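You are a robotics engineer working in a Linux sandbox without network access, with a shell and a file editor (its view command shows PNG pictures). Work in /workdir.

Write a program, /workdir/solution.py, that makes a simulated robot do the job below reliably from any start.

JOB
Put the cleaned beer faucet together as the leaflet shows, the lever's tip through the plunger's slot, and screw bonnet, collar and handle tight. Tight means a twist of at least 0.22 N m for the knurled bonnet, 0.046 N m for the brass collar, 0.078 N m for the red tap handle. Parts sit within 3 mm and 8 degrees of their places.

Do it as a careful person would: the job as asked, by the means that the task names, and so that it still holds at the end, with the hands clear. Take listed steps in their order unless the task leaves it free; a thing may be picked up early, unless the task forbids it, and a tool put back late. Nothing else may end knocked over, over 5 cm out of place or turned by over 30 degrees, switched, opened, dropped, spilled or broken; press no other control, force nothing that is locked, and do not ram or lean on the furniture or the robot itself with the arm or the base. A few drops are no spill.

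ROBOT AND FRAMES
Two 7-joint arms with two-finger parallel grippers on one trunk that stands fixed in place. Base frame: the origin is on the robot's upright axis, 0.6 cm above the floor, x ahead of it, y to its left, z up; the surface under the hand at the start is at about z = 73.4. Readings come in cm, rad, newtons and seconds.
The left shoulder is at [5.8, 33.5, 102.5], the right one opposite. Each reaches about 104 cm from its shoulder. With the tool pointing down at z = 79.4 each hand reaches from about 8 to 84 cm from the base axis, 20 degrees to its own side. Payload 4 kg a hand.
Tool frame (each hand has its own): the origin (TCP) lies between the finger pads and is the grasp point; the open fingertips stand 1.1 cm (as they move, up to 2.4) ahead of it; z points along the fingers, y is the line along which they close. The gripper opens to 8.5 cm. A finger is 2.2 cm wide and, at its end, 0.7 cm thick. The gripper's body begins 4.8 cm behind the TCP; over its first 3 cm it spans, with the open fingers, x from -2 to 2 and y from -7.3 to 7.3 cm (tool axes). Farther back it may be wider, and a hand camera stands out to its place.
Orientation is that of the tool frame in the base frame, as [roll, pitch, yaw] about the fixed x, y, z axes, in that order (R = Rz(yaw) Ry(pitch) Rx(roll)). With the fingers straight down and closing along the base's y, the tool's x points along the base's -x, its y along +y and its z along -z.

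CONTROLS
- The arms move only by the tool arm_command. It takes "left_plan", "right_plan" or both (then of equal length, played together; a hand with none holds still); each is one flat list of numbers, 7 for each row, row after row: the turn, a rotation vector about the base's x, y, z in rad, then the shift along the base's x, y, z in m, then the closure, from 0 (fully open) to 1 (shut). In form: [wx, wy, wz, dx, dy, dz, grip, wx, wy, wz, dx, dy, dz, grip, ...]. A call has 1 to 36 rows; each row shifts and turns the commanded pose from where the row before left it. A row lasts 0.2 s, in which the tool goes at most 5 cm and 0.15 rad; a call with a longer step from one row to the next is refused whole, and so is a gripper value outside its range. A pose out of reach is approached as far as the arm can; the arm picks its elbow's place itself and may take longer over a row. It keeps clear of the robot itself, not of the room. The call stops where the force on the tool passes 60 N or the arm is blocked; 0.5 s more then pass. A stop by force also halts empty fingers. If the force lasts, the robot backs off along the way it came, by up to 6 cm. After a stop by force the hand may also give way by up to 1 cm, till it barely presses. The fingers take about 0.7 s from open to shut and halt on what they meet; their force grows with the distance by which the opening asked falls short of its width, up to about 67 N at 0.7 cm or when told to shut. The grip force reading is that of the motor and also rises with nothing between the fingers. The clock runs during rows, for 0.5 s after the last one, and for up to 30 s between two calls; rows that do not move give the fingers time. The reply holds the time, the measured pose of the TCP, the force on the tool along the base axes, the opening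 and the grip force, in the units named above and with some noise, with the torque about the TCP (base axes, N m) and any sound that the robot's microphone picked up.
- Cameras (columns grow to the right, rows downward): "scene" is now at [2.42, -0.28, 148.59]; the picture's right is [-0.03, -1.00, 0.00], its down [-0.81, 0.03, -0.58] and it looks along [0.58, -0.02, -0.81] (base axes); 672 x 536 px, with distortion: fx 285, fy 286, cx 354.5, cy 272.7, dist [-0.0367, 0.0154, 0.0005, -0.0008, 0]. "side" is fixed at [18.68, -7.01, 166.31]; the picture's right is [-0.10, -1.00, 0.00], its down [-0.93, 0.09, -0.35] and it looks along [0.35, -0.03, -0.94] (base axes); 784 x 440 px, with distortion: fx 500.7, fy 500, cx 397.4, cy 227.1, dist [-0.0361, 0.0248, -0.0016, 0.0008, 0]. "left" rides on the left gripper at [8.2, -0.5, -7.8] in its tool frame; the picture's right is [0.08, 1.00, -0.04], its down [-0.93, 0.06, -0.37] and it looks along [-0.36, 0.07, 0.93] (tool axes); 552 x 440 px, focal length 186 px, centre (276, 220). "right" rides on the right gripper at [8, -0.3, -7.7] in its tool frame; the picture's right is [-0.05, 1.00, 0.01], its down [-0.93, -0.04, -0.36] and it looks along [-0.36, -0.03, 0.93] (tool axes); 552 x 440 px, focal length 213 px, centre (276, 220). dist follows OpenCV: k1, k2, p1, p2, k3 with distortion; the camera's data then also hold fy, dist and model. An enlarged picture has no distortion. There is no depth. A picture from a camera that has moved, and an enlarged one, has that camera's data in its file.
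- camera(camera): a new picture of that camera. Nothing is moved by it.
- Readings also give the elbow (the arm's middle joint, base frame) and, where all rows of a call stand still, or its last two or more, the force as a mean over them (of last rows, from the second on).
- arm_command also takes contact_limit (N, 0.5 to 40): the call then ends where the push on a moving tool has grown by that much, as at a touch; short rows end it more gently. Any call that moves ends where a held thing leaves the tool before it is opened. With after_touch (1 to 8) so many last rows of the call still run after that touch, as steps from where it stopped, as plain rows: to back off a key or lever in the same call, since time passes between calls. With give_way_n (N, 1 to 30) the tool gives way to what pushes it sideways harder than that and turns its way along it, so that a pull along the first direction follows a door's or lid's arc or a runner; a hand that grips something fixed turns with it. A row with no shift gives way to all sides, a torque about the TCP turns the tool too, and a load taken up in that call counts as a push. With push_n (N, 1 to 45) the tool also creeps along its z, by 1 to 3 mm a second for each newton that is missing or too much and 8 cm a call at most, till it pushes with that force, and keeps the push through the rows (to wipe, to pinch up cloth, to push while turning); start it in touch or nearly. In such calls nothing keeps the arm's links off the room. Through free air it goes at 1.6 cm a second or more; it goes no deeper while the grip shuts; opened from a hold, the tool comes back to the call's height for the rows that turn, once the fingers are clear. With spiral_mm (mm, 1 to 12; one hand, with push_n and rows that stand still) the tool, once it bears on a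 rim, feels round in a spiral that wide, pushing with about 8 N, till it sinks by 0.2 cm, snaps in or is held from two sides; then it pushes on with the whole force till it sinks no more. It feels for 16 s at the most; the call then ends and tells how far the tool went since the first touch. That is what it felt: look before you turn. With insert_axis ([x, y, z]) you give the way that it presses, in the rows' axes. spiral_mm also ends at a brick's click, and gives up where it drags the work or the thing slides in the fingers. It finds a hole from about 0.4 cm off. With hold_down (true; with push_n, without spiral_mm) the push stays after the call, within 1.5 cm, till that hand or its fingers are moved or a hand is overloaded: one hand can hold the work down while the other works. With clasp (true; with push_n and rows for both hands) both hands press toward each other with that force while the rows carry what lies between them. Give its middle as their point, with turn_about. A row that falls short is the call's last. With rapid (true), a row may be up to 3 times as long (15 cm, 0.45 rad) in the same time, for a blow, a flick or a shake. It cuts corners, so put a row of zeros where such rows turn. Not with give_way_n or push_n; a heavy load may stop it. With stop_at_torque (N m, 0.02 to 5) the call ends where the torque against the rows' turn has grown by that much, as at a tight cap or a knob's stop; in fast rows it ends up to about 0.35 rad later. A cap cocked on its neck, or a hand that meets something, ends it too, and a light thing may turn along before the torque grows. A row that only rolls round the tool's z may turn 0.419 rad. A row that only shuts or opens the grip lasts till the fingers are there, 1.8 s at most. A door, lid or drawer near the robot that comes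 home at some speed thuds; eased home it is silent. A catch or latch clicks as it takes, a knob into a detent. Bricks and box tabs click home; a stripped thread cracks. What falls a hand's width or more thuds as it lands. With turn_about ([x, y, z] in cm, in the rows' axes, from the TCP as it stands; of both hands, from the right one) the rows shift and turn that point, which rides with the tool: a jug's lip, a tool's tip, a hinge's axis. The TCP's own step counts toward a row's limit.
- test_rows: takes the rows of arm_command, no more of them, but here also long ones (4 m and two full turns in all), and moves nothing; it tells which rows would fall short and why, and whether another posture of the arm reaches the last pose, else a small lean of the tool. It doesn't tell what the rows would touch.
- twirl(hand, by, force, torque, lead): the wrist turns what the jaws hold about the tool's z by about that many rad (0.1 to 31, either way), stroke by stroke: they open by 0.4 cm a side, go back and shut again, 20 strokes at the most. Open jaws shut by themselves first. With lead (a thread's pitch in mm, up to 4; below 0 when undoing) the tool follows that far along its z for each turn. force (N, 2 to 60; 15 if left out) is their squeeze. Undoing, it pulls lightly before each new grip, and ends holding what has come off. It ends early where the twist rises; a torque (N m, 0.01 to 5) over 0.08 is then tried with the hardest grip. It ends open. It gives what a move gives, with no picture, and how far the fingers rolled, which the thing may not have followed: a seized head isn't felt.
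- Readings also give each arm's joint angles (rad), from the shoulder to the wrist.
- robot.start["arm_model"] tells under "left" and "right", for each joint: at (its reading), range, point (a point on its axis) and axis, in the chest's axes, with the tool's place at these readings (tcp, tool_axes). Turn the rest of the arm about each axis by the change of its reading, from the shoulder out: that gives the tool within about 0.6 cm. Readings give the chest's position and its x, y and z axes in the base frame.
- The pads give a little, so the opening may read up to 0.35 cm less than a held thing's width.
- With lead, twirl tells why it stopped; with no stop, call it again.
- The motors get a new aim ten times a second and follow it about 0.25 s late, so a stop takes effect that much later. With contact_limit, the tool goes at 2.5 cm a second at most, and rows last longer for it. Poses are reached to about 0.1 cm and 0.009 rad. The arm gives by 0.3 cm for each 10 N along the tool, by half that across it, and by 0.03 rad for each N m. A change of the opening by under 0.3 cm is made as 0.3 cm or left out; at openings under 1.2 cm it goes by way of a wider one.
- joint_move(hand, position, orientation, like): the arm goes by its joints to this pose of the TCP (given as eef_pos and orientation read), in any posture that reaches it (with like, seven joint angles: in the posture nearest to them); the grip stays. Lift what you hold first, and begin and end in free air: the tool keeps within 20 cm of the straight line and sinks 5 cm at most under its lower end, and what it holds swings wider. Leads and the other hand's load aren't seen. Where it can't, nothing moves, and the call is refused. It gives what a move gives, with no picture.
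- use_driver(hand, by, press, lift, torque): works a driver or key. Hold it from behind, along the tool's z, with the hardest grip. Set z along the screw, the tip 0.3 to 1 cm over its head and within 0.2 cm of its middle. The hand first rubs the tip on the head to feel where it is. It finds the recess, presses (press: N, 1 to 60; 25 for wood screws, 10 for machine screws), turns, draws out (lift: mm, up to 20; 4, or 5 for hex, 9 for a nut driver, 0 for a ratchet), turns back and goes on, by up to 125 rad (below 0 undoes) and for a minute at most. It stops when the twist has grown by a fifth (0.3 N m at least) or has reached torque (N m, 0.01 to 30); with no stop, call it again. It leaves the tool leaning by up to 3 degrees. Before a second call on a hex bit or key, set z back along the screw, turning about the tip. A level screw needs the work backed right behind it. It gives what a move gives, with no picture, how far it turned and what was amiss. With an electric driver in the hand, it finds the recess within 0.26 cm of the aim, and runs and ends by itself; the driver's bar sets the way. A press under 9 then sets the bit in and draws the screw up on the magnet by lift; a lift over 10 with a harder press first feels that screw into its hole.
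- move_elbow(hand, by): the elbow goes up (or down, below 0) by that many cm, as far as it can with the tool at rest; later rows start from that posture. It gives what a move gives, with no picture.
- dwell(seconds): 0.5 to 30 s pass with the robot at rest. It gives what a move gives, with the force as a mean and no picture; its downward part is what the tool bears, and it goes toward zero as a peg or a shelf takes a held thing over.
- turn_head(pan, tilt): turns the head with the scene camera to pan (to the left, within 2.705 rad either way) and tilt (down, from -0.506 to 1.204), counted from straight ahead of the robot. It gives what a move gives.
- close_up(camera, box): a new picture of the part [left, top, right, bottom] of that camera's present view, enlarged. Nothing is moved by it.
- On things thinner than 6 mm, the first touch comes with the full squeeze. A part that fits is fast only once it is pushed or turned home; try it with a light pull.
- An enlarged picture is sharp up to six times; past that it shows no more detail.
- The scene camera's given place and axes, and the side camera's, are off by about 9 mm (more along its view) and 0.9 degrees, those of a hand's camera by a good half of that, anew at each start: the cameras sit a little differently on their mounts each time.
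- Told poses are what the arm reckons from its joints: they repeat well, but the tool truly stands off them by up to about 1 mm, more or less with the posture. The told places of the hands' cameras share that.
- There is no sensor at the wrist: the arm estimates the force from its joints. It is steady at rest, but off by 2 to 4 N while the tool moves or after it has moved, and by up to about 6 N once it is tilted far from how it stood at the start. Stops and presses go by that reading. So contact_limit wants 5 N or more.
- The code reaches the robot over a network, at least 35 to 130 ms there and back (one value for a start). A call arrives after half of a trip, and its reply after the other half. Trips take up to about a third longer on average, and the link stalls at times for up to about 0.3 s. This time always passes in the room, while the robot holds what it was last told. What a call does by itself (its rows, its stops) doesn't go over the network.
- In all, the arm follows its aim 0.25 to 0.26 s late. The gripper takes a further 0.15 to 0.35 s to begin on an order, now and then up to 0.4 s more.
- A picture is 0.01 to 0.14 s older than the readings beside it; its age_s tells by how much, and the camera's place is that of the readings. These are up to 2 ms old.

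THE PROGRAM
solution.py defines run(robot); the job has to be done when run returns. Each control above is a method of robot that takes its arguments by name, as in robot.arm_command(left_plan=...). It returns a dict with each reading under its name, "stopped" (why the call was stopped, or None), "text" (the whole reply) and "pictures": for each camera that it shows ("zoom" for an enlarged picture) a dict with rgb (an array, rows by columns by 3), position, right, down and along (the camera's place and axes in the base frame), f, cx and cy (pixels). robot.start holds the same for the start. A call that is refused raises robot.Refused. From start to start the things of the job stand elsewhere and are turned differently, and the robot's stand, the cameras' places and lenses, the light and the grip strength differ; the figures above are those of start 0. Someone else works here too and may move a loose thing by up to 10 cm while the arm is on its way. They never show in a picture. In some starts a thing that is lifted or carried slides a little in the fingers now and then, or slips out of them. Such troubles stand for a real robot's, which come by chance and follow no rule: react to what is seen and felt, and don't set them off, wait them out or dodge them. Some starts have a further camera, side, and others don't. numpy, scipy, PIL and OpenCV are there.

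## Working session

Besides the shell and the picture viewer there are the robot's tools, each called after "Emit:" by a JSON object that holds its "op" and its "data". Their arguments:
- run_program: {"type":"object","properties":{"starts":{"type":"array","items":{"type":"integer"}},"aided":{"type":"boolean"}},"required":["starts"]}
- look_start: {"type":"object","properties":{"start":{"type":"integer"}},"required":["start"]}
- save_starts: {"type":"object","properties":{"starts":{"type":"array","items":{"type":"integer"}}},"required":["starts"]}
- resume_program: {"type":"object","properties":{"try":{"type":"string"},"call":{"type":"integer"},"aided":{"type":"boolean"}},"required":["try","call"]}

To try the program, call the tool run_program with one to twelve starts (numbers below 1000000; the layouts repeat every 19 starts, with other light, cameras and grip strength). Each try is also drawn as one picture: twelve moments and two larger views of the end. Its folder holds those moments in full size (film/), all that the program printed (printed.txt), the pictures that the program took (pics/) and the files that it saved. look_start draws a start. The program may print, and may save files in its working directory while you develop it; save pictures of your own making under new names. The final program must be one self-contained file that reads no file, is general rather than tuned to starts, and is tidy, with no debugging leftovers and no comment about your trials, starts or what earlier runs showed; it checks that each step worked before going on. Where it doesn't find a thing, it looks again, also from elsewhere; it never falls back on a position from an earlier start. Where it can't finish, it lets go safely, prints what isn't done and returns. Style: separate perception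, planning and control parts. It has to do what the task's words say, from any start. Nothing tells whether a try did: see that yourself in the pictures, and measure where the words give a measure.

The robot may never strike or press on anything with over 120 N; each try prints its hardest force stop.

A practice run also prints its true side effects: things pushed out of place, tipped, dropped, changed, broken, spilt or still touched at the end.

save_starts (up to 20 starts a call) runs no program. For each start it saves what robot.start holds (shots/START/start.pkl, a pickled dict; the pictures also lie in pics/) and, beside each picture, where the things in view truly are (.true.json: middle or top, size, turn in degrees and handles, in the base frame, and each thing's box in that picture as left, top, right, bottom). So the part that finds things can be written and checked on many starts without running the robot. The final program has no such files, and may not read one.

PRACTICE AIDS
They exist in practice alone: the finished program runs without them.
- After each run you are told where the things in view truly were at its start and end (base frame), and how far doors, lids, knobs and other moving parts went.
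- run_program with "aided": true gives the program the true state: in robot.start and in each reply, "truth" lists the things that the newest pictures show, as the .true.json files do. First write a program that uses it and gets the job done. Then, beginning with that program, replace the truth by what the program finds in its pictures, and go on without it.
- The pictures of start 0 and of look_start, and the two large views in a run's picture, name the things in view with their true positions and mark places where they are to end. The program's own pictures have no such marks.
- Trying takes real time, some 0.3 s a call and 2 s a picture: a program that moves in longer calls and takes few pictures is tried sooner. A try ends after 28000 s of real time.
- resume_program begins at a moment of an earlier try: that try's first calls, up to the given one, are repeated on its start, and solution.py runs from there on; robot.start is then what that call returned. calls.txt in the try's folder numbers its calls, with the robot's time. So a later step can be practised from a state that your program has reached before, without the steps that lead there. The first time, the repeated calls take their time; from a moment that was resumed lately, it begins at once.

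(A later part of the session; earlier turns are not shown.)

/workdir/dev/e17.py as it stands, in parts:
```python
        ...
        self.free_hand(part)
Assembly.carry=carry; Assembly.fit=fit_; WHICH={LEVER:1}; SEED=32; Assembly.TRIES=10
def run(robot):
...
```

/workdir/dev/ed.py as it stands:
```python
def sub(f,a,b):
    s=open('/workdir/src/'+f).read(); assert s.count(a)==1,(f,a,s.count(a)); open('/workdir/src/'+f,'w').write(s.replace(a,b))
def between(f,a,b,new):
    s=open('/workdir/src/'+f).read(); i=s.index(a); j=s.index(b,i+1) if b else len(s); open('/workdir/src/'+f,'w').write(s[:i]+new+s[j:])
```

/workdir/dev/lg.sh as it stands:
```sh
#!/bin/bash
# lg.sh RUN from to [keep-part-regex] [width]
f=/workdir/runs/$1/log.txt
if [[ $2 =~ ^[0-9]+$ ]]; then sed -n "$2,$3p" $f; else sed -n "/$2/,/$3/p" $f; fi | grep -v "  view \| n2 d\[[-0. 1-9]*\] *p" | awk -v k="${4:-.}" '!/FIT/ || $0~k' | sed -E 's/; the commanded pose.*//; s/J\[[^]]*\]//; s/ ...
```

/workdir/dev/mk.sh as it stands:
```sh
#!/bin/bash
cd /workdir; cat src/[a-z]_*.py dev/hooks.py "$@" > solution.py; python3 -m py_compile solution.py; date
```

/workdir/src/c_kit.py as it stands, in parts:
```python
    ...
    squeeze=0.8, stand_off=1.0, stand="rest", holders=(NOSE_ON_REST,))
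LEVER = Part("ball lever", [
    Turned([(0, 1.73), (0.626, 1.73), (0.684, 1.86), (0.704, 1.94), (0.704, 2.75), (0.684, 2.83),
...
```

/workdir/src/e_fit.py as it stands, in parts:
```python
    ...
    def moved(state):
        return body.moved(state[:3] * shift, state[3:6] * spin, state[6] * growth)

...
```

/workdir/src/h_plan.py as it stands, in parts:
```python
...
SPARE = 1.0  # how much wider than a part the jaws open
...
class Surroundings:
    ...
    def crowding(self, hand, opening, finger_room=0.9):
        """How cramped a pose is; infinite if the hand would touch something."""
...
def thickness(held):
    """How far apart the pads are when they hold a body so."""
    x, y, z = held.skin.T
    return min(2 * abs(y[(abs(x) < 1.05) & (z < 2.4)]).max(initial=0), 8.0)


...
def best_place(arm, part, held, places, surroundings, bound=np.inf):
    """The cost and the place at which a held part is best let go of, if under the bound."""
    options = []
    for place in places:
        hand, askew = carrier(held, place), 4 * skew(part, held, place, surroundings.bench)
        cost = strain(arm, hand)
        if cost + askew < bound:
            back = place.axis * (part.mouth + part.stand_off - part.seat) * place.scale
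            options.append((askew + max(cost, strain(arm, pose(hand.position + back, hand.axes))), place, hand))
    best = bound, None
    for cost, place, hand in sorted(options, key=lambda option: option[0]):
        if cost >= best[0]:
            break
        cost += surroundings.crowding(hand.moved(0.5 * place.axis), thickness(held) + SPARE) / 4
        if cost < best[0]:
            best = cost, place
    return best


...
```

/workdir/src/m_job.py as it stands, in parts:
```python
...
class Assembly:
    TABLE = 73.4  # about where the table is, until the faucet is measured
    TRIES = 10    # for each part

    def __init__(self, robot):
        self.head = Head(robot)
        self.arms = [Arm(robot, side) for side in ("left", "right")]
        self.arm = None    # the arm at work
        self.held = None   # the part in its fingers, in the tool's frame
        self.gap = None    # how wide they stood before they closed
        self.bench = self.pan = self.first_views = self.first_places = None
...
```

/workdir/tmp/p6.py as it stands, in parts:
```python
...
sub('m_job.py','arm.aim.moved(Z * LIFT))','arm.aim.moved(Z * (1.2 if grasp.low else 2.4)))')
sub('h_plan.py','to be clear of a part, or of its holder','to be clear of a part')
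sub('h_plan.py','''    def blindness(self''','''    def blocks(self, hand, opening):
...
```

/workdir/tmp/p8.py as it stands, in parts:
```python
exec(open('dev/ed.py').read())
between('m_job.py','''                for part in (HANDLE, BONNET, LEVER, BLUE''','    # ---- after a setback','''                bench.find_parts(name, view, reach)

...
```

```bash
cd /workdir; for r in 186 188 183; do echo == $r; grep -n "plan ball\|^Setback\|  at \[" runs/049_start$r/log.txt | tail -n +5 | uniq -f1 | sed -E 's/ +/ /g; s/Setback with the ball lever//; s/ball lever //; s/(\.[0-9][0-9])[0-9]+/\1/g; s/_holds//' | cut -c1-88; done
```

```text
== 186
174: plan seats 11.83 right [ 0.53 0.32 0. -1.02 ] makeshift 1.39
203: at [-0.01 0.00 2.21]
205: at [-0.57 -0.06 1.87]
206:: it has to be taken anew from above.
215: plan seats 4.43 right [ 0.77 -0.02 0. -1.60] proper 0.87
255: at [-0.00 0.04 0.68]
257: at [0.14 0.01 0.28]
258:: it has to be taken anew from above.
271: plan seats 0.28 right [ 0.06 -0.00 0. -2.19 ] proper 0.87
300: at [-0.04 0.01 0.65]
302: at [ 0.03 -0.03 0.50]
305: at [ 0.15 -0.11 0.43]
308: at [ 0.04 -0.01 0.32]
311: at [0.01 0.02 0.43]
314: at [-0.01 0.05 0.48]
317: at [-0.00 0.03 0.47]
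320: at [0.00 0.00 0.47]
323: at [-0.01 0.05 0.42]
326: at [-0.00 0.04 0.45]
329: at [0.01 0.03 0.45]
332: at [0.03 0.04 0.46]
335: at [0.00 0.04 0.40]
338: at [-0.01 -0.00 0.32 ]
341: at [ 0.01 0.03 -0.25 ]
== 188
180: plan seats 11.96 left [ 0.60 -0.15 0. 1.31] makeshift 1.41
215: at [-0.02 -0.02 2.35]
217: at [-0.66 0.03 1.71]
218:: it has to be taken anew from above.
227: plan seats 2.18 right [ 0.31 0.01 0. -1.53] proper 0.89
236: plan seats 4.32 right [ 0.68 0.01 0. -1.55] proper 0.89
289: at [0.05 0.03 0.67]
291: at [-0.24 -0.00 0.57]
292:: it has to be taken anew from above.
305: plan seats 0.25 right [-0.06 0.00 0. -0.95] proper 0.89
337: at [-0.04 -0.04 0.74]
339: at [-0.05 -0.11 0.74]
342: at [-0.01 -0.07 0.72]
345: at [-0.05 -0.07 0.70]
348: at [-0.03 -0.07 0.70]
351: at [-0.09 -0.08 0.71]
354: at [-0.06 -0.06 0.68]
357: at [-0.12 -0.05 0.69]
360: at [-0.13 -0.02 0.71]
363: at [-0.06 -0.07 0.69]
366: at [ 0.04 -0.30 1.05]
369: at [-0.09 -0.11 0.53]
372: at [-0.06 -0.22 0.94]
375: at [-0.11 -0.04 0.38]
378: at [-0.13 -0.04 0.58]
381: at [-0.14 -0.04 0.34]
384: at [-0.09 -0.03 0.23]
== 183
282: plan lying_room 13.98 right [-0.11 -0.10 0. -0.86] makeshift 1.33
290:: there is no way to take the ball lever.
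443: plan lying_room 13.85 right [ 0. 0. 0. -1.50] makeshift 1.24
450: plan seats 0.67 right [ 0.01 -0.06 0. -2.99] proper 0.83
464: plan seats 0.73 right [ 0.01 -0.06 0. -2.99] proper 0.83
477:: the isn't where it was.
619: plan lying_room 14.28 right [-0.11 -0.10 0. -4.00] makeshift 1.33
626: plan lying_room 14.55 left [-0.12 -0.1 0. 2.26] makeshift 1.33
639: plan lying_room 14.44 right [-0.12 -0.10 0. -4.01] makeshift 1.33
660:: it can't be put on as it is held.
668: plan seats 10.82 right [-0.62 0.09 0. -1.72] makeshift 1.33
698: at [-0.04 -0.04 2.12]
700: at [-0.46 -0.00 1.73]
701:: it has to be taken anew from above.
710: plan seats 10.85 left [-0.62 0.09 0. 1.41] makeshift 1.33
733:: stopped in row 19 (left hand): the held thing left the tool; the commanded pose is
778: plan seats 5.06 right [-0.60 -0.32 0. -1.08] proper 0.83
797:: stopped in row 20 (right hand): the held thing left the tool; the commanded pose i
854: plan seats 4.38 left [-0.74 -0.20 0. 1.84] proper 0.83
865:: the isn't where it was.
1022: plan seats 5.78 left [-0.74 -0.20 0. 1.84] proper 0.83
1058: at [-0.04 -0.10 0.62]
1060: at [0.16 0.10 0.56]
1061:: it has to be taken anew from above.
1076: plan seats 0.63 right [-0.12 0.01 0. -0.20] proper 0.83
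1110: at [0.04 0.00 0.51]
1112: at [0.03 0.04 0.52]
1115: at [0.03 0.00 0.04]
```

```bash
cd /workdir; python3 - <<'E'
exec(open('dev/ed.py').read())
H,M='h_plan.py','m_job.py'
sub(H,'''        cost += surroundings.crowding(hand.moved(0.5 * place.axis), thickness(held) + SPARE) / 4
        if cost < best[0]:
''','''        nearly, width = hand.moved(0.5 * place.axis), thickness(held)
        cost += surroundings.crowding(nearly, width + SPARE) / 4
        if cost < best[0] and surroundings.crowding(nearly, width) < np.inf:
''')
sub(M,'TRIES = 10    #','TRIES = 14    #')
E
sed -i 's/WHICH={LEVER:1}; SEED=32; Assembly.TRIES=10/WHICH={BLACK_WASHER:1,BLUE_WASHER:1,BONNET:1,COLLAR:1,HANDLE:1}; SEED=33; Assembly.TRIES=8/' dev/e17.py; dev/mk.sh dev/e17.py; dev/lg.sh 049_start183 710 735 'lever|held' 150 | tail -14;  dev/lg.sh 049_start183 778 797 'lever|held' 150 | tail -7
```

```text
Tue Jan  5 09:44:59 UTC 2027
 FIT lever [56.68 -14.42 73.82] z [0. 0. 1.] sup0.36 0.36 1.0 ERR[-0.02 1.58 2.46]
 [1266.7] l n3 d[-0.13 0.03 -6.88] cl12 p[56.21 -16.44 80.65] lean[-0.62 0.09] yaw1.41 f[1.1 2.1 3.1] w2.32 g0.1 
 FIT lever [56.18 -19.05 74.70] z [0.15 0.98 -0.07] sup0.43 0.43 1.0 ERR[-0.05 -0.06 0.06]
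 FIT lever [56.18 -19.05 74.71] z [0.15 0.98 -0.05] sup0.38 0.38 1.0 ERR[-0.05 -0.06 0.17]
 [1271.0] l n10 d[0.27 0.1 -3.96] cl10 p[56.47 -16.33 76.71] lean[-0.62 0.09] yaw1.41 f[-1. 1.4 3.5] w2.32 g0.0 
 [1275.5] l n4 d[0. 0. 0.] {'push_n': 4} p[56.67 -16.31 76.57] lean[-0.62 0.09] yaw1.41 f[-1. 1. 3.1] w2.32 g0.1 
 [1277.7] l n4 d[0. 0. 0.] {'push_n': 4} p[56.67 -16.31 76.57] lean[-0.62 0.09] yaw1.41 f[-1.4 1.2 4.9] w1.32 g48.4 
 TRUE lever ([56.7, -16.0, 74.4], -5.0, 94, [73.2, 75.6])
 [1279.1] l n4 d[0. 0. 1.2] cl20 p[56.63 -16.34 77.72] lean[-0.62 0.09] yaw1.41 f[-0.1 1.2 2.3] w1.32 g48.8 
## insert lever cpu 895
 [1283.8] l n36 d[5.27 13.11 9.45] p[58.6 -11.32 86.56] lean[-0.76 0.11] yaw2.62 f[0.4 2.8 2.] w0.84 g0.1 stopped in row 19 (left hand): the held thin
Setback with the lever: stopped in row 19 (left hand): the held thing left the tool
## recover lever cpu 896
 [1285.2] l n3 d[0. 0. 0.] p[58.61 -11.29 86.59] lean[-0.76 0.12] yaw2.62 f[0.9 2.9 2.] w2.35 g0.0 
 [1375.0] r n4 d[0. 0. 0.] {'push_n': 4} p[53.75 -12. 76.33] lean[-0.60 -0.32] yaw-1.08 f[-1.9 0.2 4.2] w0.84 g48.6 
 TRUE lever ([55.0, -14.4, 74.4], 42.0, 94, [73.3, 75.5])
 [1376.4] r n4 d[0. 0. 1.2] cl20 p[53.79 -12.12 77.23] lean[-0.60 -0.32] yaw-1.08 f[-1. -0.7 -1.1] w0.84 g49.1 
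 [1377.4] r n2 d[-0.04 0.12 0.3] cl20 p[53.71 -12.02 77.56] lean[-0.61 -0.32] yaw-1.08 f[-1.1 -1. -1.3] w0.84 g49.3 
## insert lever cpu 964
 [1382.1] r n30 d[8.07 3.64 14.5] p[60.21 -9.11 84.87] lean[0.63 0.02] yaw-1.38 f[-1.1 0.1 1.6] w0.43 g0.1 stopped in row 20 (right hand): the held th
Setback with the lever: stopped in row 20 (right hand): the held thing left the tool
```

```bash
cd /workdir && ls && cat dev/e17.py && wc -l src/*.py solution.py && cat dev/strip.py
```

```text
__pycache__
dev
layouts.txt
log.txt
pics
runs
shots
solution.py
src
src_old
start0
tmp
# Recovery test (practice only): each part is once let go somewhere along its carry.
import random
_run=run; _carry=Assembly.carry; _fit=Assembly.fit; DROPPED=[]; NOW=[None]; SUM=[]
def print(*a):
    _print(*a,file=_LOG,flush=True); s=' '.join(map(str,a))
    if s.startswith('Setback'):
        s=s.split(': ',1)[1]
        for k,v in (('left the tool','LOST'),('force on the tool','CONTACT'),('where it was','moved'),('test release','T')):
            if k in s: s=v
        SUM[-1]+=' /'+s[:34]
    elif 'end of test' not in s: SUM.append(s[:700 if 'Not done' not in s else 40])
def carry(self, hand):
    part,arm=NOW[0],self.arm
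    if DROPPED.count(part)<WHICH.get(part,0) and TAG[0].startswith('insert') and length(level(arm.position-hand.position))+abs(arm.position[2]-hand.position[2])>6:
        DROPPED.append(part); rng=random.Random(int(self.bench.table*1000)+len(DROPPED)+SEED); tag('drop '+part.name)
        way=low_way(arm.way_to(pose(level(hand.position) + Z * arm.position[2], hand.axes)),hand.position[2], self.held, arm, self.bench)
        way=arm.way_to(*way,step=1.6); k=rng.randrange(1,min(len(way),rng.choice((7,10,99)))); g=1-arm.opening/8.5
        if k>25: arm.go(*way[1:k-20],step=1.7); way=way[k-21:]; k=21
        rows=[np.r_[turn_vector(b.axes@a.axes.T),(b.position-a.position)/100] for a,b in zip(way,way[1:])]
        plan=[float(v) for i,row in enumerate((rows+[np.zeros(6)]*5)[:k+4]) for v in (*row, g if i<k else max(g-0.22,0))]
        arm._call(arm.robot.arm_command,**{arm.side+'_plan':plan}); arm.aim=arm.pose; arm.play(rest=5)
        raise Setback('test release')
    _carry(self,hand)
def fit_(self,part):
    if PARTS.index(part)>max(map(PARTS.index,WHICH)): raise Setback('end of test')
    NOW[0]=part; SUM.append(part.name.split()[0 if part in WASHERS else -1]+':')
    try: _fit(self,part)
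    except Setback:
        SUM[-1]+=' FAILED'
        if part not in (PLUNGER,*WASHERS): raise
        self.free_hand(part)
Assembly.carry=carry; Assembly.fit=fit_; WHICH={BLACK_WASHER:1,BLUE_WASHER:1,BONNET:1,COLLAR:1,HANDLE:1}; SEED=33; Assembly.TRIES=8
def run(robot):
    try: truth_in(robot.start); _run(robot)
    except Exception: print(traceback.format_exc()[-700:])
    finally: dump(); _print('\n'.join(SUM))
    68 src/a_head.py
   215 src/b_solids.py
   166 src/c_kit.py
   140 src/d_view.py
    96 src/e_fit.py
    88 src/f_search.py
   415 src/g_bench.py
   359 src/h_plan.py
   235 src/k_arm.py
   466 src/m_job.py
  2336 solution.py
  4584 total
import glob,re
s=''.join(open(f).read() for f in sorted(glob.glob('/workdir/src/[a-z]_*.py')))
s=''.join(l for l in s.splitlines(True) if not l.rstrip().endswith('# DEV'))
s=re.sub(r'\n        view = View\(picture, self.mount\)\n        return view\n','\n        return View(picture, self.mount)\n',s)
open('/workdir/solution.py','w').write(s.rstrip()+'\n')
```

Emit:
{"op": "run_program", "data": {"starts": [189,190,191,192,193,194], "aided": true}}

```text
start 189: the program ran to its end; ended at 1902 s after 612 calls; force stops 0; side effects: none; picture: runs/050_start189/film.png
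truly, at the start (base frame, cm): valve plunger middle [69.0, -15.9, 75.5], turned -40.0 degrees; ball lever middle [53.7, 24.9, 77.2], turned -63.0 degrees; black ball washer middle [48.9, 22.6, 75.1], turned -51.0 degrees; blue friction washer middle [46.3, 27.2, 75.0], turned 105.0 degrees; knurled bonnet middle [43.3, 32.7, 74.9], turned -98.0 degrees; brass collar middle [50.0, 30.2, 74.3], turned -7.0 degrees; red tap handle middle [50.3, 34.8, 77.8], turned 98.0 degrees; drying board middle [48.9, 28.5, 74.4], turned -63.0 degrees
truly, at the end (base frame, cm): valve plunger middle [62.6, 6.8, 80.6], turned -80.0 degrees; ball lever middle [62.4, 8.3, 83.3], turned -75.0 degrees; black ball washer middle [62.4, 8.3, 83.3], turned 100.0 degrees; blue friction washer middle [62.4, 8.3, 83.6], turned 138.0 degrees; knurled bonnet middle [62.4, 8.2, 83.1], turned -118.0 degrees; brass collar middle [62.4, 8.3, 85.0], turned -49.0 degrees; red tap handle middle [62.4, 8.3, 89.4], turned -64.0 degrees; white spacer middle [54.4, -52.8, 74.9], turned -44.0 degrees; rubber bumper middle [60.9, -55.9, 74.0], turned -81.0 degrees; white spacer middle [62.9, -44.2, 74.9], turned -89.0 degrees; rubber bumper middle [68.8, -54.6, 74.0], turned -81.0 degrees; drying board middle [49.5, 28.2, 74.4], turned -63.0 degrees; red player middle [64.2, -82.0, 74.1], turned -81.0 degrees
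plunger: /LOST
lever:
black: /T
blue: /T
bonnet: /T /it can't be put on as it is held. /it can't be put on as it is held. /moved /it can't be put on as it is held. /it can't be put on as it is held.
The knurled bonnet stands 0.54 N m.
collar: /T
The brass collar stands 0.20 N m.
handle: /T /it isn't seen to sit right.
The red tap handle stands 0.64 N m.
The faucet is together; bonnet, collar and handle are tight.

start 190: the program ran to its end; ended at 1505 s after 509 calls; force stops 0; side effects: none; picture: runs/050_start190/film.png
truly, at the start (base frame, cm): valve plunger middle [59.7, -33.6, 75.8], turned -103.0 degrees; ball lever middle [54.0, 7.2, 77.5], turned -69.0 degrees; black ball washer middle [48.8, 5.1, 75.4], turned -57.0 degrees; blue friction washer middle [46.8, 10.1, 75.3], turned -64.0 degrees; knurled bonnet middle [46.1, 14.1, 75.3], turned -115.0 degrees; brass collar middle [50.4, 13.4, 74.6], turned 43.0 degrees; red tap handle middle [49.8, 18.8, 78.2], turned 97.0 degrees; drying board middle [49.4, 11.2, 74.7], turned -69.0 degrees; plunger rest middle [59.9, -32.7, 74.5], turned -103.0 degrees
truly, at the end (base frame, cm): valve plunger middle [57.1, -14.4, 81.0], turned -89.0 degrees; ball lever middle [57.0, -12.9, 83.8], turned -84.0 degrees; black ball washer middle [57.1, -12.9, 83.7], turned 12.0 degrees; blue friction washer middle [57.0, -12.8, 84.1], turned -179.0 degrees; knurled bonnet middle [57.1, -12.9, 83.5], turned -51.0 degrees; brass collar middle [57.0, -12.9, 85.5], turned 144.0 degrees; red tap handle middle [57.0, -12.9, 90.0], turned 158.0 degrees; white spacer middle [48.6, -56.9, 75.2], turned -56.0 degrees; white spacer middle [48.2, -67.5, 75.2], turned -89.0 degrees; rubber bumper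 middle [46.1, -76.1, 74.3], turned -89.0 degrees; scrap tray middle [58.8, -63.7, 74.7], turned -56.0 degrees; rubber bumper middle [54.1, -76.0, 74.3], turned -89.0 degrees; black rod grip middle [64.1, -75.8, 76.9], turned -89.0 degrees; plunger rest middle [59.9, -32.7, 74.5], turned -102.0 degrees
plunger:
lever:
black: /T
blue: /T /the jaws closed to 1.4 cm, not to  /LOST
bonnet: /T
The knurled bonnet stands 0.63 N m.
collar: /T
The brass collar stands 0.25 N m.
handle: /T /LOST
The red tap handle stands 0.58 N m.
The faucet is together; bonnet, collar and handle are tight.

start 191: the program ran to its end; ended at 1288 s after 444 calls; force stops 0; side effects: none; picture: runs/050_start191/film.png
truly, at the start (base frame, cm): valve plunger middle [72.3, -19.2, 75.6], turned -75.0 degrees; ball lever middle [55.2, 12.3, 77.3], turned -50.0 degrees; black ball washer middle [51.2, 9.0, 75.2], turned 130.0 degrees; blue friction washer middle [47.8, 12.9, 75.1], turned 140.0 degrees; knurled bonnet middle [43.7, 14.9, 75.1], turned 48.0 degrees; brass collar middle [50.6, 17.1, 74.5], turned 21.0 degrees; red tap handle middle [47.2, 20.5, 77.9], turned -162.0 degrees; drying board middle [49.8, 14.6, 74.6], turned -50.0 degrees; plunger rest middle [72.1, -18.3, 74.4], turned -75.0 degrees
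truly, at the end (base frame, cm): valve plunger middle [63.7, -5.2, 80.7], turned -80.0 degrees; ball lever middle [63.5, -3.7, 83.3], turned -74.0 degrees; black ball washer middle [63.4, -3.8, 83.2], turned 98.0 degrees; blue friction washer middle [63.5, -3.7, 83.6], turned 0.0 degrees; knurled bonnet middle [63.4, -3.8, 83.1], turned -157.0 degrees; brass collar middle [63.5, -3.7, 84.9], turned -46.0 degrees; red tap handle middle [63.5, -3.7, 89.3], turned 73.0 degrees; white spacer middle [57.0, -58.5, 75.0], turned -20.0 degrees; white spacer middle [64.0, -51.7, 75.0], turned -121.0 degrees; rubber bumper middle [62.4, -67.9, 74.2], turned -80.0 degrees; rubber bumper middle [70.3, -66.5, 74.2], turned -80.0 degrees
plunger:
lever:
black: /T
blue: /T
bonnet: /T
The knurled bonnet stands 0.49 N m.
collar: /moved /T
The brass collar stands 0.20 N m.
handle: /T
The red tap handle stands 0.60 N m.
The faucet is together; bonnet, collar and handle are tight.

start 192: the program ran to its end; ended at 1438 s after 475 calls; force stops 0; side effects: none; picture: runs/050_start192/film.png
truly, at the start (base frame, cm): valve plunger middle [61.0, -28.7, 76.2], turned -56.0 degrees; ball lever middle [50.7, 13.4, 78.0], turned -95.0 degrees; black ball washer middle [45.1, 13.8, 75.8], turned -106.0 degrees; blue friction washer middle [45.6, 19.2, 75.7], turned 88.0 degrees; knurled bonnet middle [45.2, 23.9, 75.7], turned -85.0 degrees; brass collar middle [51.0, 20.9, 75.1], turned 56.0 degrees; red tap handle middle [50.4, 26.6, 78.6], turned -62.0 degrees; drying board middle [48.4, 19.1, 75.1], turned -95.0 degrees; plunger rest middle [60.5, -27.9, 74.9], turned -56.0 degrees
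truly, at the end (base frame, cm): valve plunger middle [58.4, -5.6, 81.5], turned -97.0 degrees; ball lever middle [58.7, -4.0, 84.2], turned -94.0 degrees; black ball washer middle [58.7, -4.0, 84.2], turned 168.0 degrees; blue friction washer middle [58.7, -4.0, 84.6], turned 65.0 degrees; knurled bonnet middle [58.6, -4.0, 84.0], turned -83.0 degrees; brass collar middle [58.7, -4.0, 85.9], turned 0.0 degrees; red tap handle middle [58.7, -4.0, 90.5], turned 139.0 degrees; white spacer middle [41.6, -60.1, 75.7], turned -65.0 degrees; rubber bumper middle [38.4, -64.9, 74.6], turned -98.0 degrees; rubber bumper middle [46.3, -65.9, 74.6], turned -98.0 degrees; white spacer middle [45.8, -47.0, 75.7], turned -89.0 degrees; black rod grip middle [56.2, -67.3, 77.6], turned -98.0 degrees; scrap tray middle [54.5, -55.8, 75.1], turned -71.0 degrees; red player middle [41.8, -91.8, 74.8], turned -98.0 degrees; plunger rest middle [60.5, -27.9, 74.9], turned -56.0 degrees
plunger:
lever:
black: /T
blue: /T /the jaws closed to 1.4 cm, not to 
bonnet: /T
The knurled bonnet stands 1.34 N m.
collar: /T
The brass collar stands 0.22 N m.
handle: /T /it isn't seen to sit right.
The red tap handle stands 0.28 N m.
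The faucet is together; bonnet, collar and handle are tight.

start 193: the program ran to its end; ended at 1708 s after 595 calls; force stops 0; side effects: none; picture: runs/050_start193/film.png
truly, at the start (base frame, cm): valve plunger middle [61.1, -45.6, 75.9], turned -107.0 degrees; ball lever middle [58.6, -14.3, 77.7], turned -136.0 degrees; black ball washer middle [54.5, -10.2, 75.5], turned -150.0 degrees; blue friction washer middle [58.7, -6.5, 75.4], turned -129.0 degrees; knurled bonnet middle [63.8, -2.8, 75.4], turned -160.0 degrees; brass collar middle [62.5, -8.4, 74.8], turned 60.0 degrees; red tap handle middle [66.6, -6.6, 78.4], turned 49.0 degrees; plunger rest middle [61.4, -44.7, 74.6], turned -107.0 degrees; drying board middle [60.6, -8.4, 74.8], turned -136.0 degrees; white spacer middle [35.3, -69.1, 75.1], turned -83.0 degrees
truly, at the end (base frame, cm): valve plunger middle [58.6, -28.2, 81.3], turned -102.0 degrees; ball lever middle [59.0, -26.7, 84.1], turned -96.0 degrees; black ball washer middle [58.9, -26.8, 84.0], turned 59.0 degrees; blue friction washer middle [59.0, -26.7, 84.4], turned -100.0 degrees; knurled bonnet middle [59.0, -26.7, 83.8], turned 37.0 degrees; brass collar middle [59.0, -26.7, 85.8], turned -138.0 degrees; red tap handle middle [59.0, -26.7, 90.4], turned -40.0 degrees; white spacer middle [35.3, -69.1, 75.1], turned -83.0 degrees; white spacer middle [36.3, -81.5, 75.1], turned -143.0 degrees; scrap tray middle [57.6, -73.4, 74.9], turned -95.0 degrees; plunger rest middle [61.4, -44.7, 74.6], turned -107.0 degrees; rubber bumper middle [34.1, -85.8, 74.3], turned -102.0 degrees; rubber bumper middle [41.9, -87.5, 74.3], turned -102.0 degrees; black rod grip middle [51.7, -89.5, 77.0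], turned -102.0 degrees
plunger:
lever:
black: /T
blue: /T
bonnet: /T
The knurled bonnet stands 0.63 N m.
collar: /T /it doesn't keep still. /LOST /moved
The brass collar stands 0.41 N m.
handle: /T
The red tap handle stands 0.45 N m.
The faucet is together; bonnet, collar and handle are tight.

start 194: the program ran to its end; ended at 2962 s after 954 calls; force stops 0; side effects: faucet ring on the floor; faucet bonnet on the floor; picture: runs/050_start194/film.png
truly, at the start (base frame, cm): valve plunger middle [69.9, -23.8, 77.2], turned -65.0 degrees; ball lever middle [70.4, 10.3, 79.1], turned -99.0 degrees; black ball washer middle [64.4, 11.3, 76.8], turned 113.0 degrees; blue friction washer middle [65.4, 16.9, 76.7], turned 84.0 degrees; knurled bonnet middle [64.9, 23.1, 76.7], turned -153.0 degrees; brass collar middle [71.5, 14.3, 76.0], turned -95.0 degrees; red tap handle middle [71.9, 23.6, 79.8], turned 175.0 degrees; plunger rest middle [69.4, -22.9, 75.8], turned -65.0 degrees; white spacer middle [51.3, -44.8, 76.4], turned -83.0 degrees
truly, at the end (base frame, cm): valve plunger middle [61.9, -2.8, 82.9], turned -94.0 degrees; ball lever middle [62.0, -1.1, 85.8], turned -90.0 degrees; black ball washer middle [62.0, -1.1, 85.7], turned 107.0 degrees; blue friction washer middle [26.5, 8.3, 0.8], turned 60.0 degrees; knurled bonnet middle [33.1, -28.5, 2.2], turned -78.0 degrees; brass collar middle [71.7, 14.4, 76.0], turned -94.0 degrees; red tap handle middle [71.9, 23.7, 79.8], turned 176.0 degrees; rubber bumper middle [45.1, -62.9, 75.6], turned -95.0 degrees; white spacer middle [50.9, -55.1, 76.4], turned -85.0 degrees; rubber bumper middle [53.0, -63.6, 75.6], turned -95.0 degrees; white spacer middle [51.3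, -44.8, 76.4], turned -83.0 degrees; black rod grip middle [63.0, -64.4, 78.2], turned -95.0 degrees; scrap tray middle [62.7, -46.2, 75.9], turned -67.0 degrees; red player middle [42.0, -89.1, 75.6], turned -95.0 degrees; red player middle [50.0, -89.7, 75.6], turned -95.0 degrees
plunger:
lever:
black: /T
blue: /T /moved /the blue friction washer isn't to  /the blue friction washer isn't to  /moved /the blue friction washer isn't to  /moved /the blue friction washer isn't to  FAILED
bonnet: /T /moved /moved /it doesn't keep still. /moved /it doesn't keep still. /moved /there is no way to take the knurle FAILED
Stopped: the knurled bonnet didn't go on
```

```bash
cd /workdir && python3 dev/strip.py && cp solution.py dev/final_050.py && cat dev/lg.sh dev/sb.sh dev/around.sh; dev/sb.sh 050_start194 | cut -c1-200 | head -70
```

```text
#!/bin/bash
# lg.sh RUN from to [keep-part-regex] [width]
f=/workdir/runs/$1/log.txt
if [[ $2 =~ ^[0-9]+$ ]]; then sed -n "$2,$3p" $f; else sed -n "/$2/,/$3/p" $f; fi | grep -v "  view \| n2 d\[[-0. 1-9]*\] *p" | awk -v k="${4:-.}" '!/FIT/ || $0~k' | sed -E 's/; the commanded pose.*//; s/J\[[^]]*\]//; s/ +/ /g; s/\[ /[/g; s/ \]/]/g; s/\{.contact_limit.: ([0-9]+)\}/cl\1/; s/\] s[0-9.]+ sup/] sup/; s/valve //; s/ball lever/lever/; s/(ball|friction) washer//; s/knurled //; s/brass //; s/red tap //; s/the force on the tool changed.*/CONTACT/; s/ x \[[^]]*\]//; s/(\.[0-9][0-9])[0-9]+/\1/g; s/(sup[0-9.]+ [0-9.]+ [0-9.]+) \[[^]]*\]/\1/' | cut -c1-${5:-170}
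#!/bin/bash
# sb.sh RUN : setbacks with line numbers
grep -n "^Setback" /workdir/runs/$1/log.txt | sed -E 's/Setback with the [a-z]* //; s/stopped in row [0-9]+ \([a-z ]*\): //' | cut -c1-46 | tr '\n' ';'; echo
#!/bin/bash
# around.sh RUN k before after regex [width]: log round the k-th setback
n=$(grep -n "^Setback" /workdir/runs/$1/log.txt | sed -n "$2p" | cut -d: -f1); echo "== $1 line $n"
/workdir/dev/lg.sh $1 $((n-$3)) $((n+$4)) "$5" 260 | sed -E 's/lean\[[-0. ]*\] //; s/ g0\.[0-9]//; s/^ \[[0-9.]+\]//; s/.insert_axis.: \[[^]]*\]//' | uniq | cut -c1-${6:-150}
209:ball washer: test release.;313:friction washer: test release.;474:friction washer: the blue friction washer ;608:friction washer: the blue friction washer ;741:friction washer: the blue friction w
```

View /workdir/runs/050_start194/film.png

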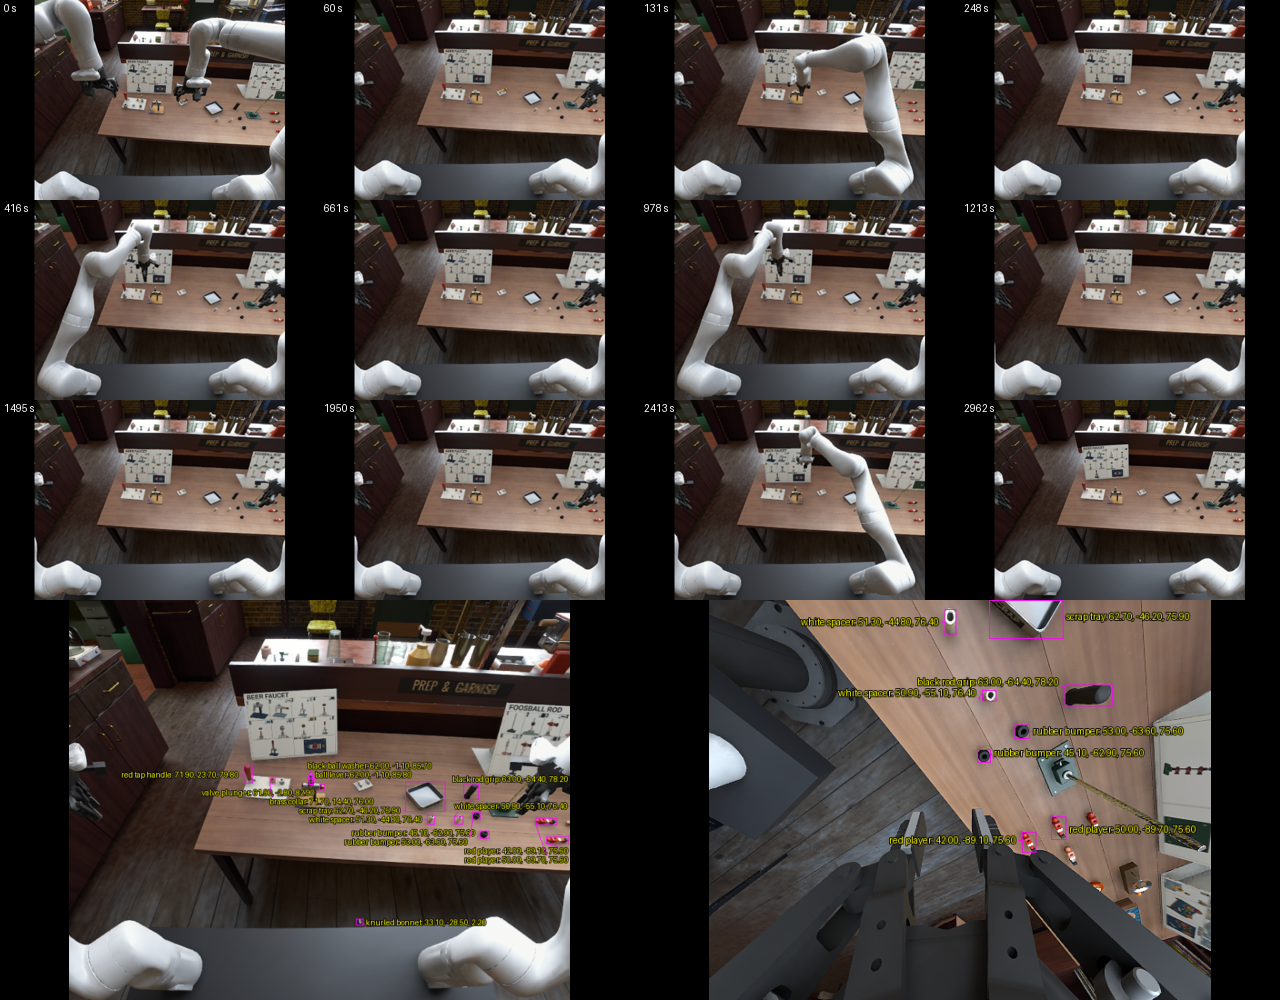

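```bash
cd /workdir && dev/around.sh 050_start194 2 16 14 "washer" 200; grep -n "drop knurled\|test release" runs/050_start194/log.txt
```

```text
== 050_start194 line 313
 l n4 d[0.04 -0.03 -10.35] cl12 p[65.54 16.74 82.56] yaw1.42 f[-0.1 -1. 1.4] w3.04 
 FIT blue  [65.51 16.77 76.53] z [0. 0. 1.] sup0.85 0.85 0.79 ERR[-0.09 -0.13 -0.]
 FIT blue  [65.51 16.77 76.52] z [0. -0.00 1.] sup0.59 0.59 0.79 ERR[-0.09 -0.12 -0.01]
 l n11 d[0.02 -0.01 -4.2] cl10 p[65.57 16.73 78.31] yaw1.42 f[0.8 -0.7 0.8] w3.04 
 l n3 d[0. 0. 0.] p[65.56 16.84 78.38] yaw1.42 f[1.3 -0.4 0.9] w2.0 g50.0 
 TRUE blue  ([65.6, 16.9, 76.7], 84.0, 0, [76.5, 76.9])
 l n6 d[0. 0. 2.4] cl20 p[65.61 16.78 80.77] yaw1.42 f[1.1 -0.6 -1.2] w2.0 g50.1 
## insert blue  cpu 124
## drop blue  cpu 124
 l n21 d[-6.14 -13.95 12.51] p[59.44 2.83 93.26] yaw1.25 f[-0.1 0.5 -0.4] w3.37 heard: thud
 l n5 d[0. 0. 0.] p[59.44 2.82 93.25] yaw1.25 f[-0.1 0.5 -0.6] w1.48 heard: thud, thud
Setback with the blue : test release.
## recover blue  cpu 124
 l n3 d[0. 0. 0.] p[59.44 2.82 93.24] yaw1.25 f[-0.1 0.5 -0.6] w3.08 
 l n4 d[0.01 -0.01 4.18] p[59.41 2.8 97.43] yaw1.25 f[0. -1.1 -0.1] w3.08 
 l n1 d[-0.04 -0.02 -0.01] p[59.4 2.81 97.41] yaw1.25 f[-0.2 -1.2 -0.2] w3.08 
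 l n16 d[-19.41 55.2 2.57] p[40. 57.98 99.9] yaw2.19 f[0.4 -0.6 0.5] w3.08 
 r n18 d[22.02 56.89 -4.47] p[62.02 -1.19 95.43] yaw-1.60 f[-0.4 -1.6 -0.6] w3.96 
 TRUE blue  ([26.5, 8.3, 0.8], 60.0, 0, [0.6, 0.9])
 FIT blue  [62.03 -1.11 85.80] z [0.00 0.00 1.] sup0.00 0.63 0.0 ERR[35.53 -9.42 85.16]
 FIT blue  [62.01 -1.13 88.80] z [-0. -0. 1.] sup0.00 0.25 0.0 ERR[35.52 -9.43 88.16]
 r n4 d[-6. 0. -0.1] p[55.98 -1.27 95.44] yaw-1.60 f[2.1 -0.2 -0.4] w3.96 
 TRUE blue  ([26.5, 8.3, 0.8], 60.0, 0, [0.6, 0.9])
209:Setback with the black ball washer: test release.
313:Setback with the blue friction washer: test release.
1312:## drop knurled bonnet cpu 719
1315:Setback with the knurled bonnet: test release.
```

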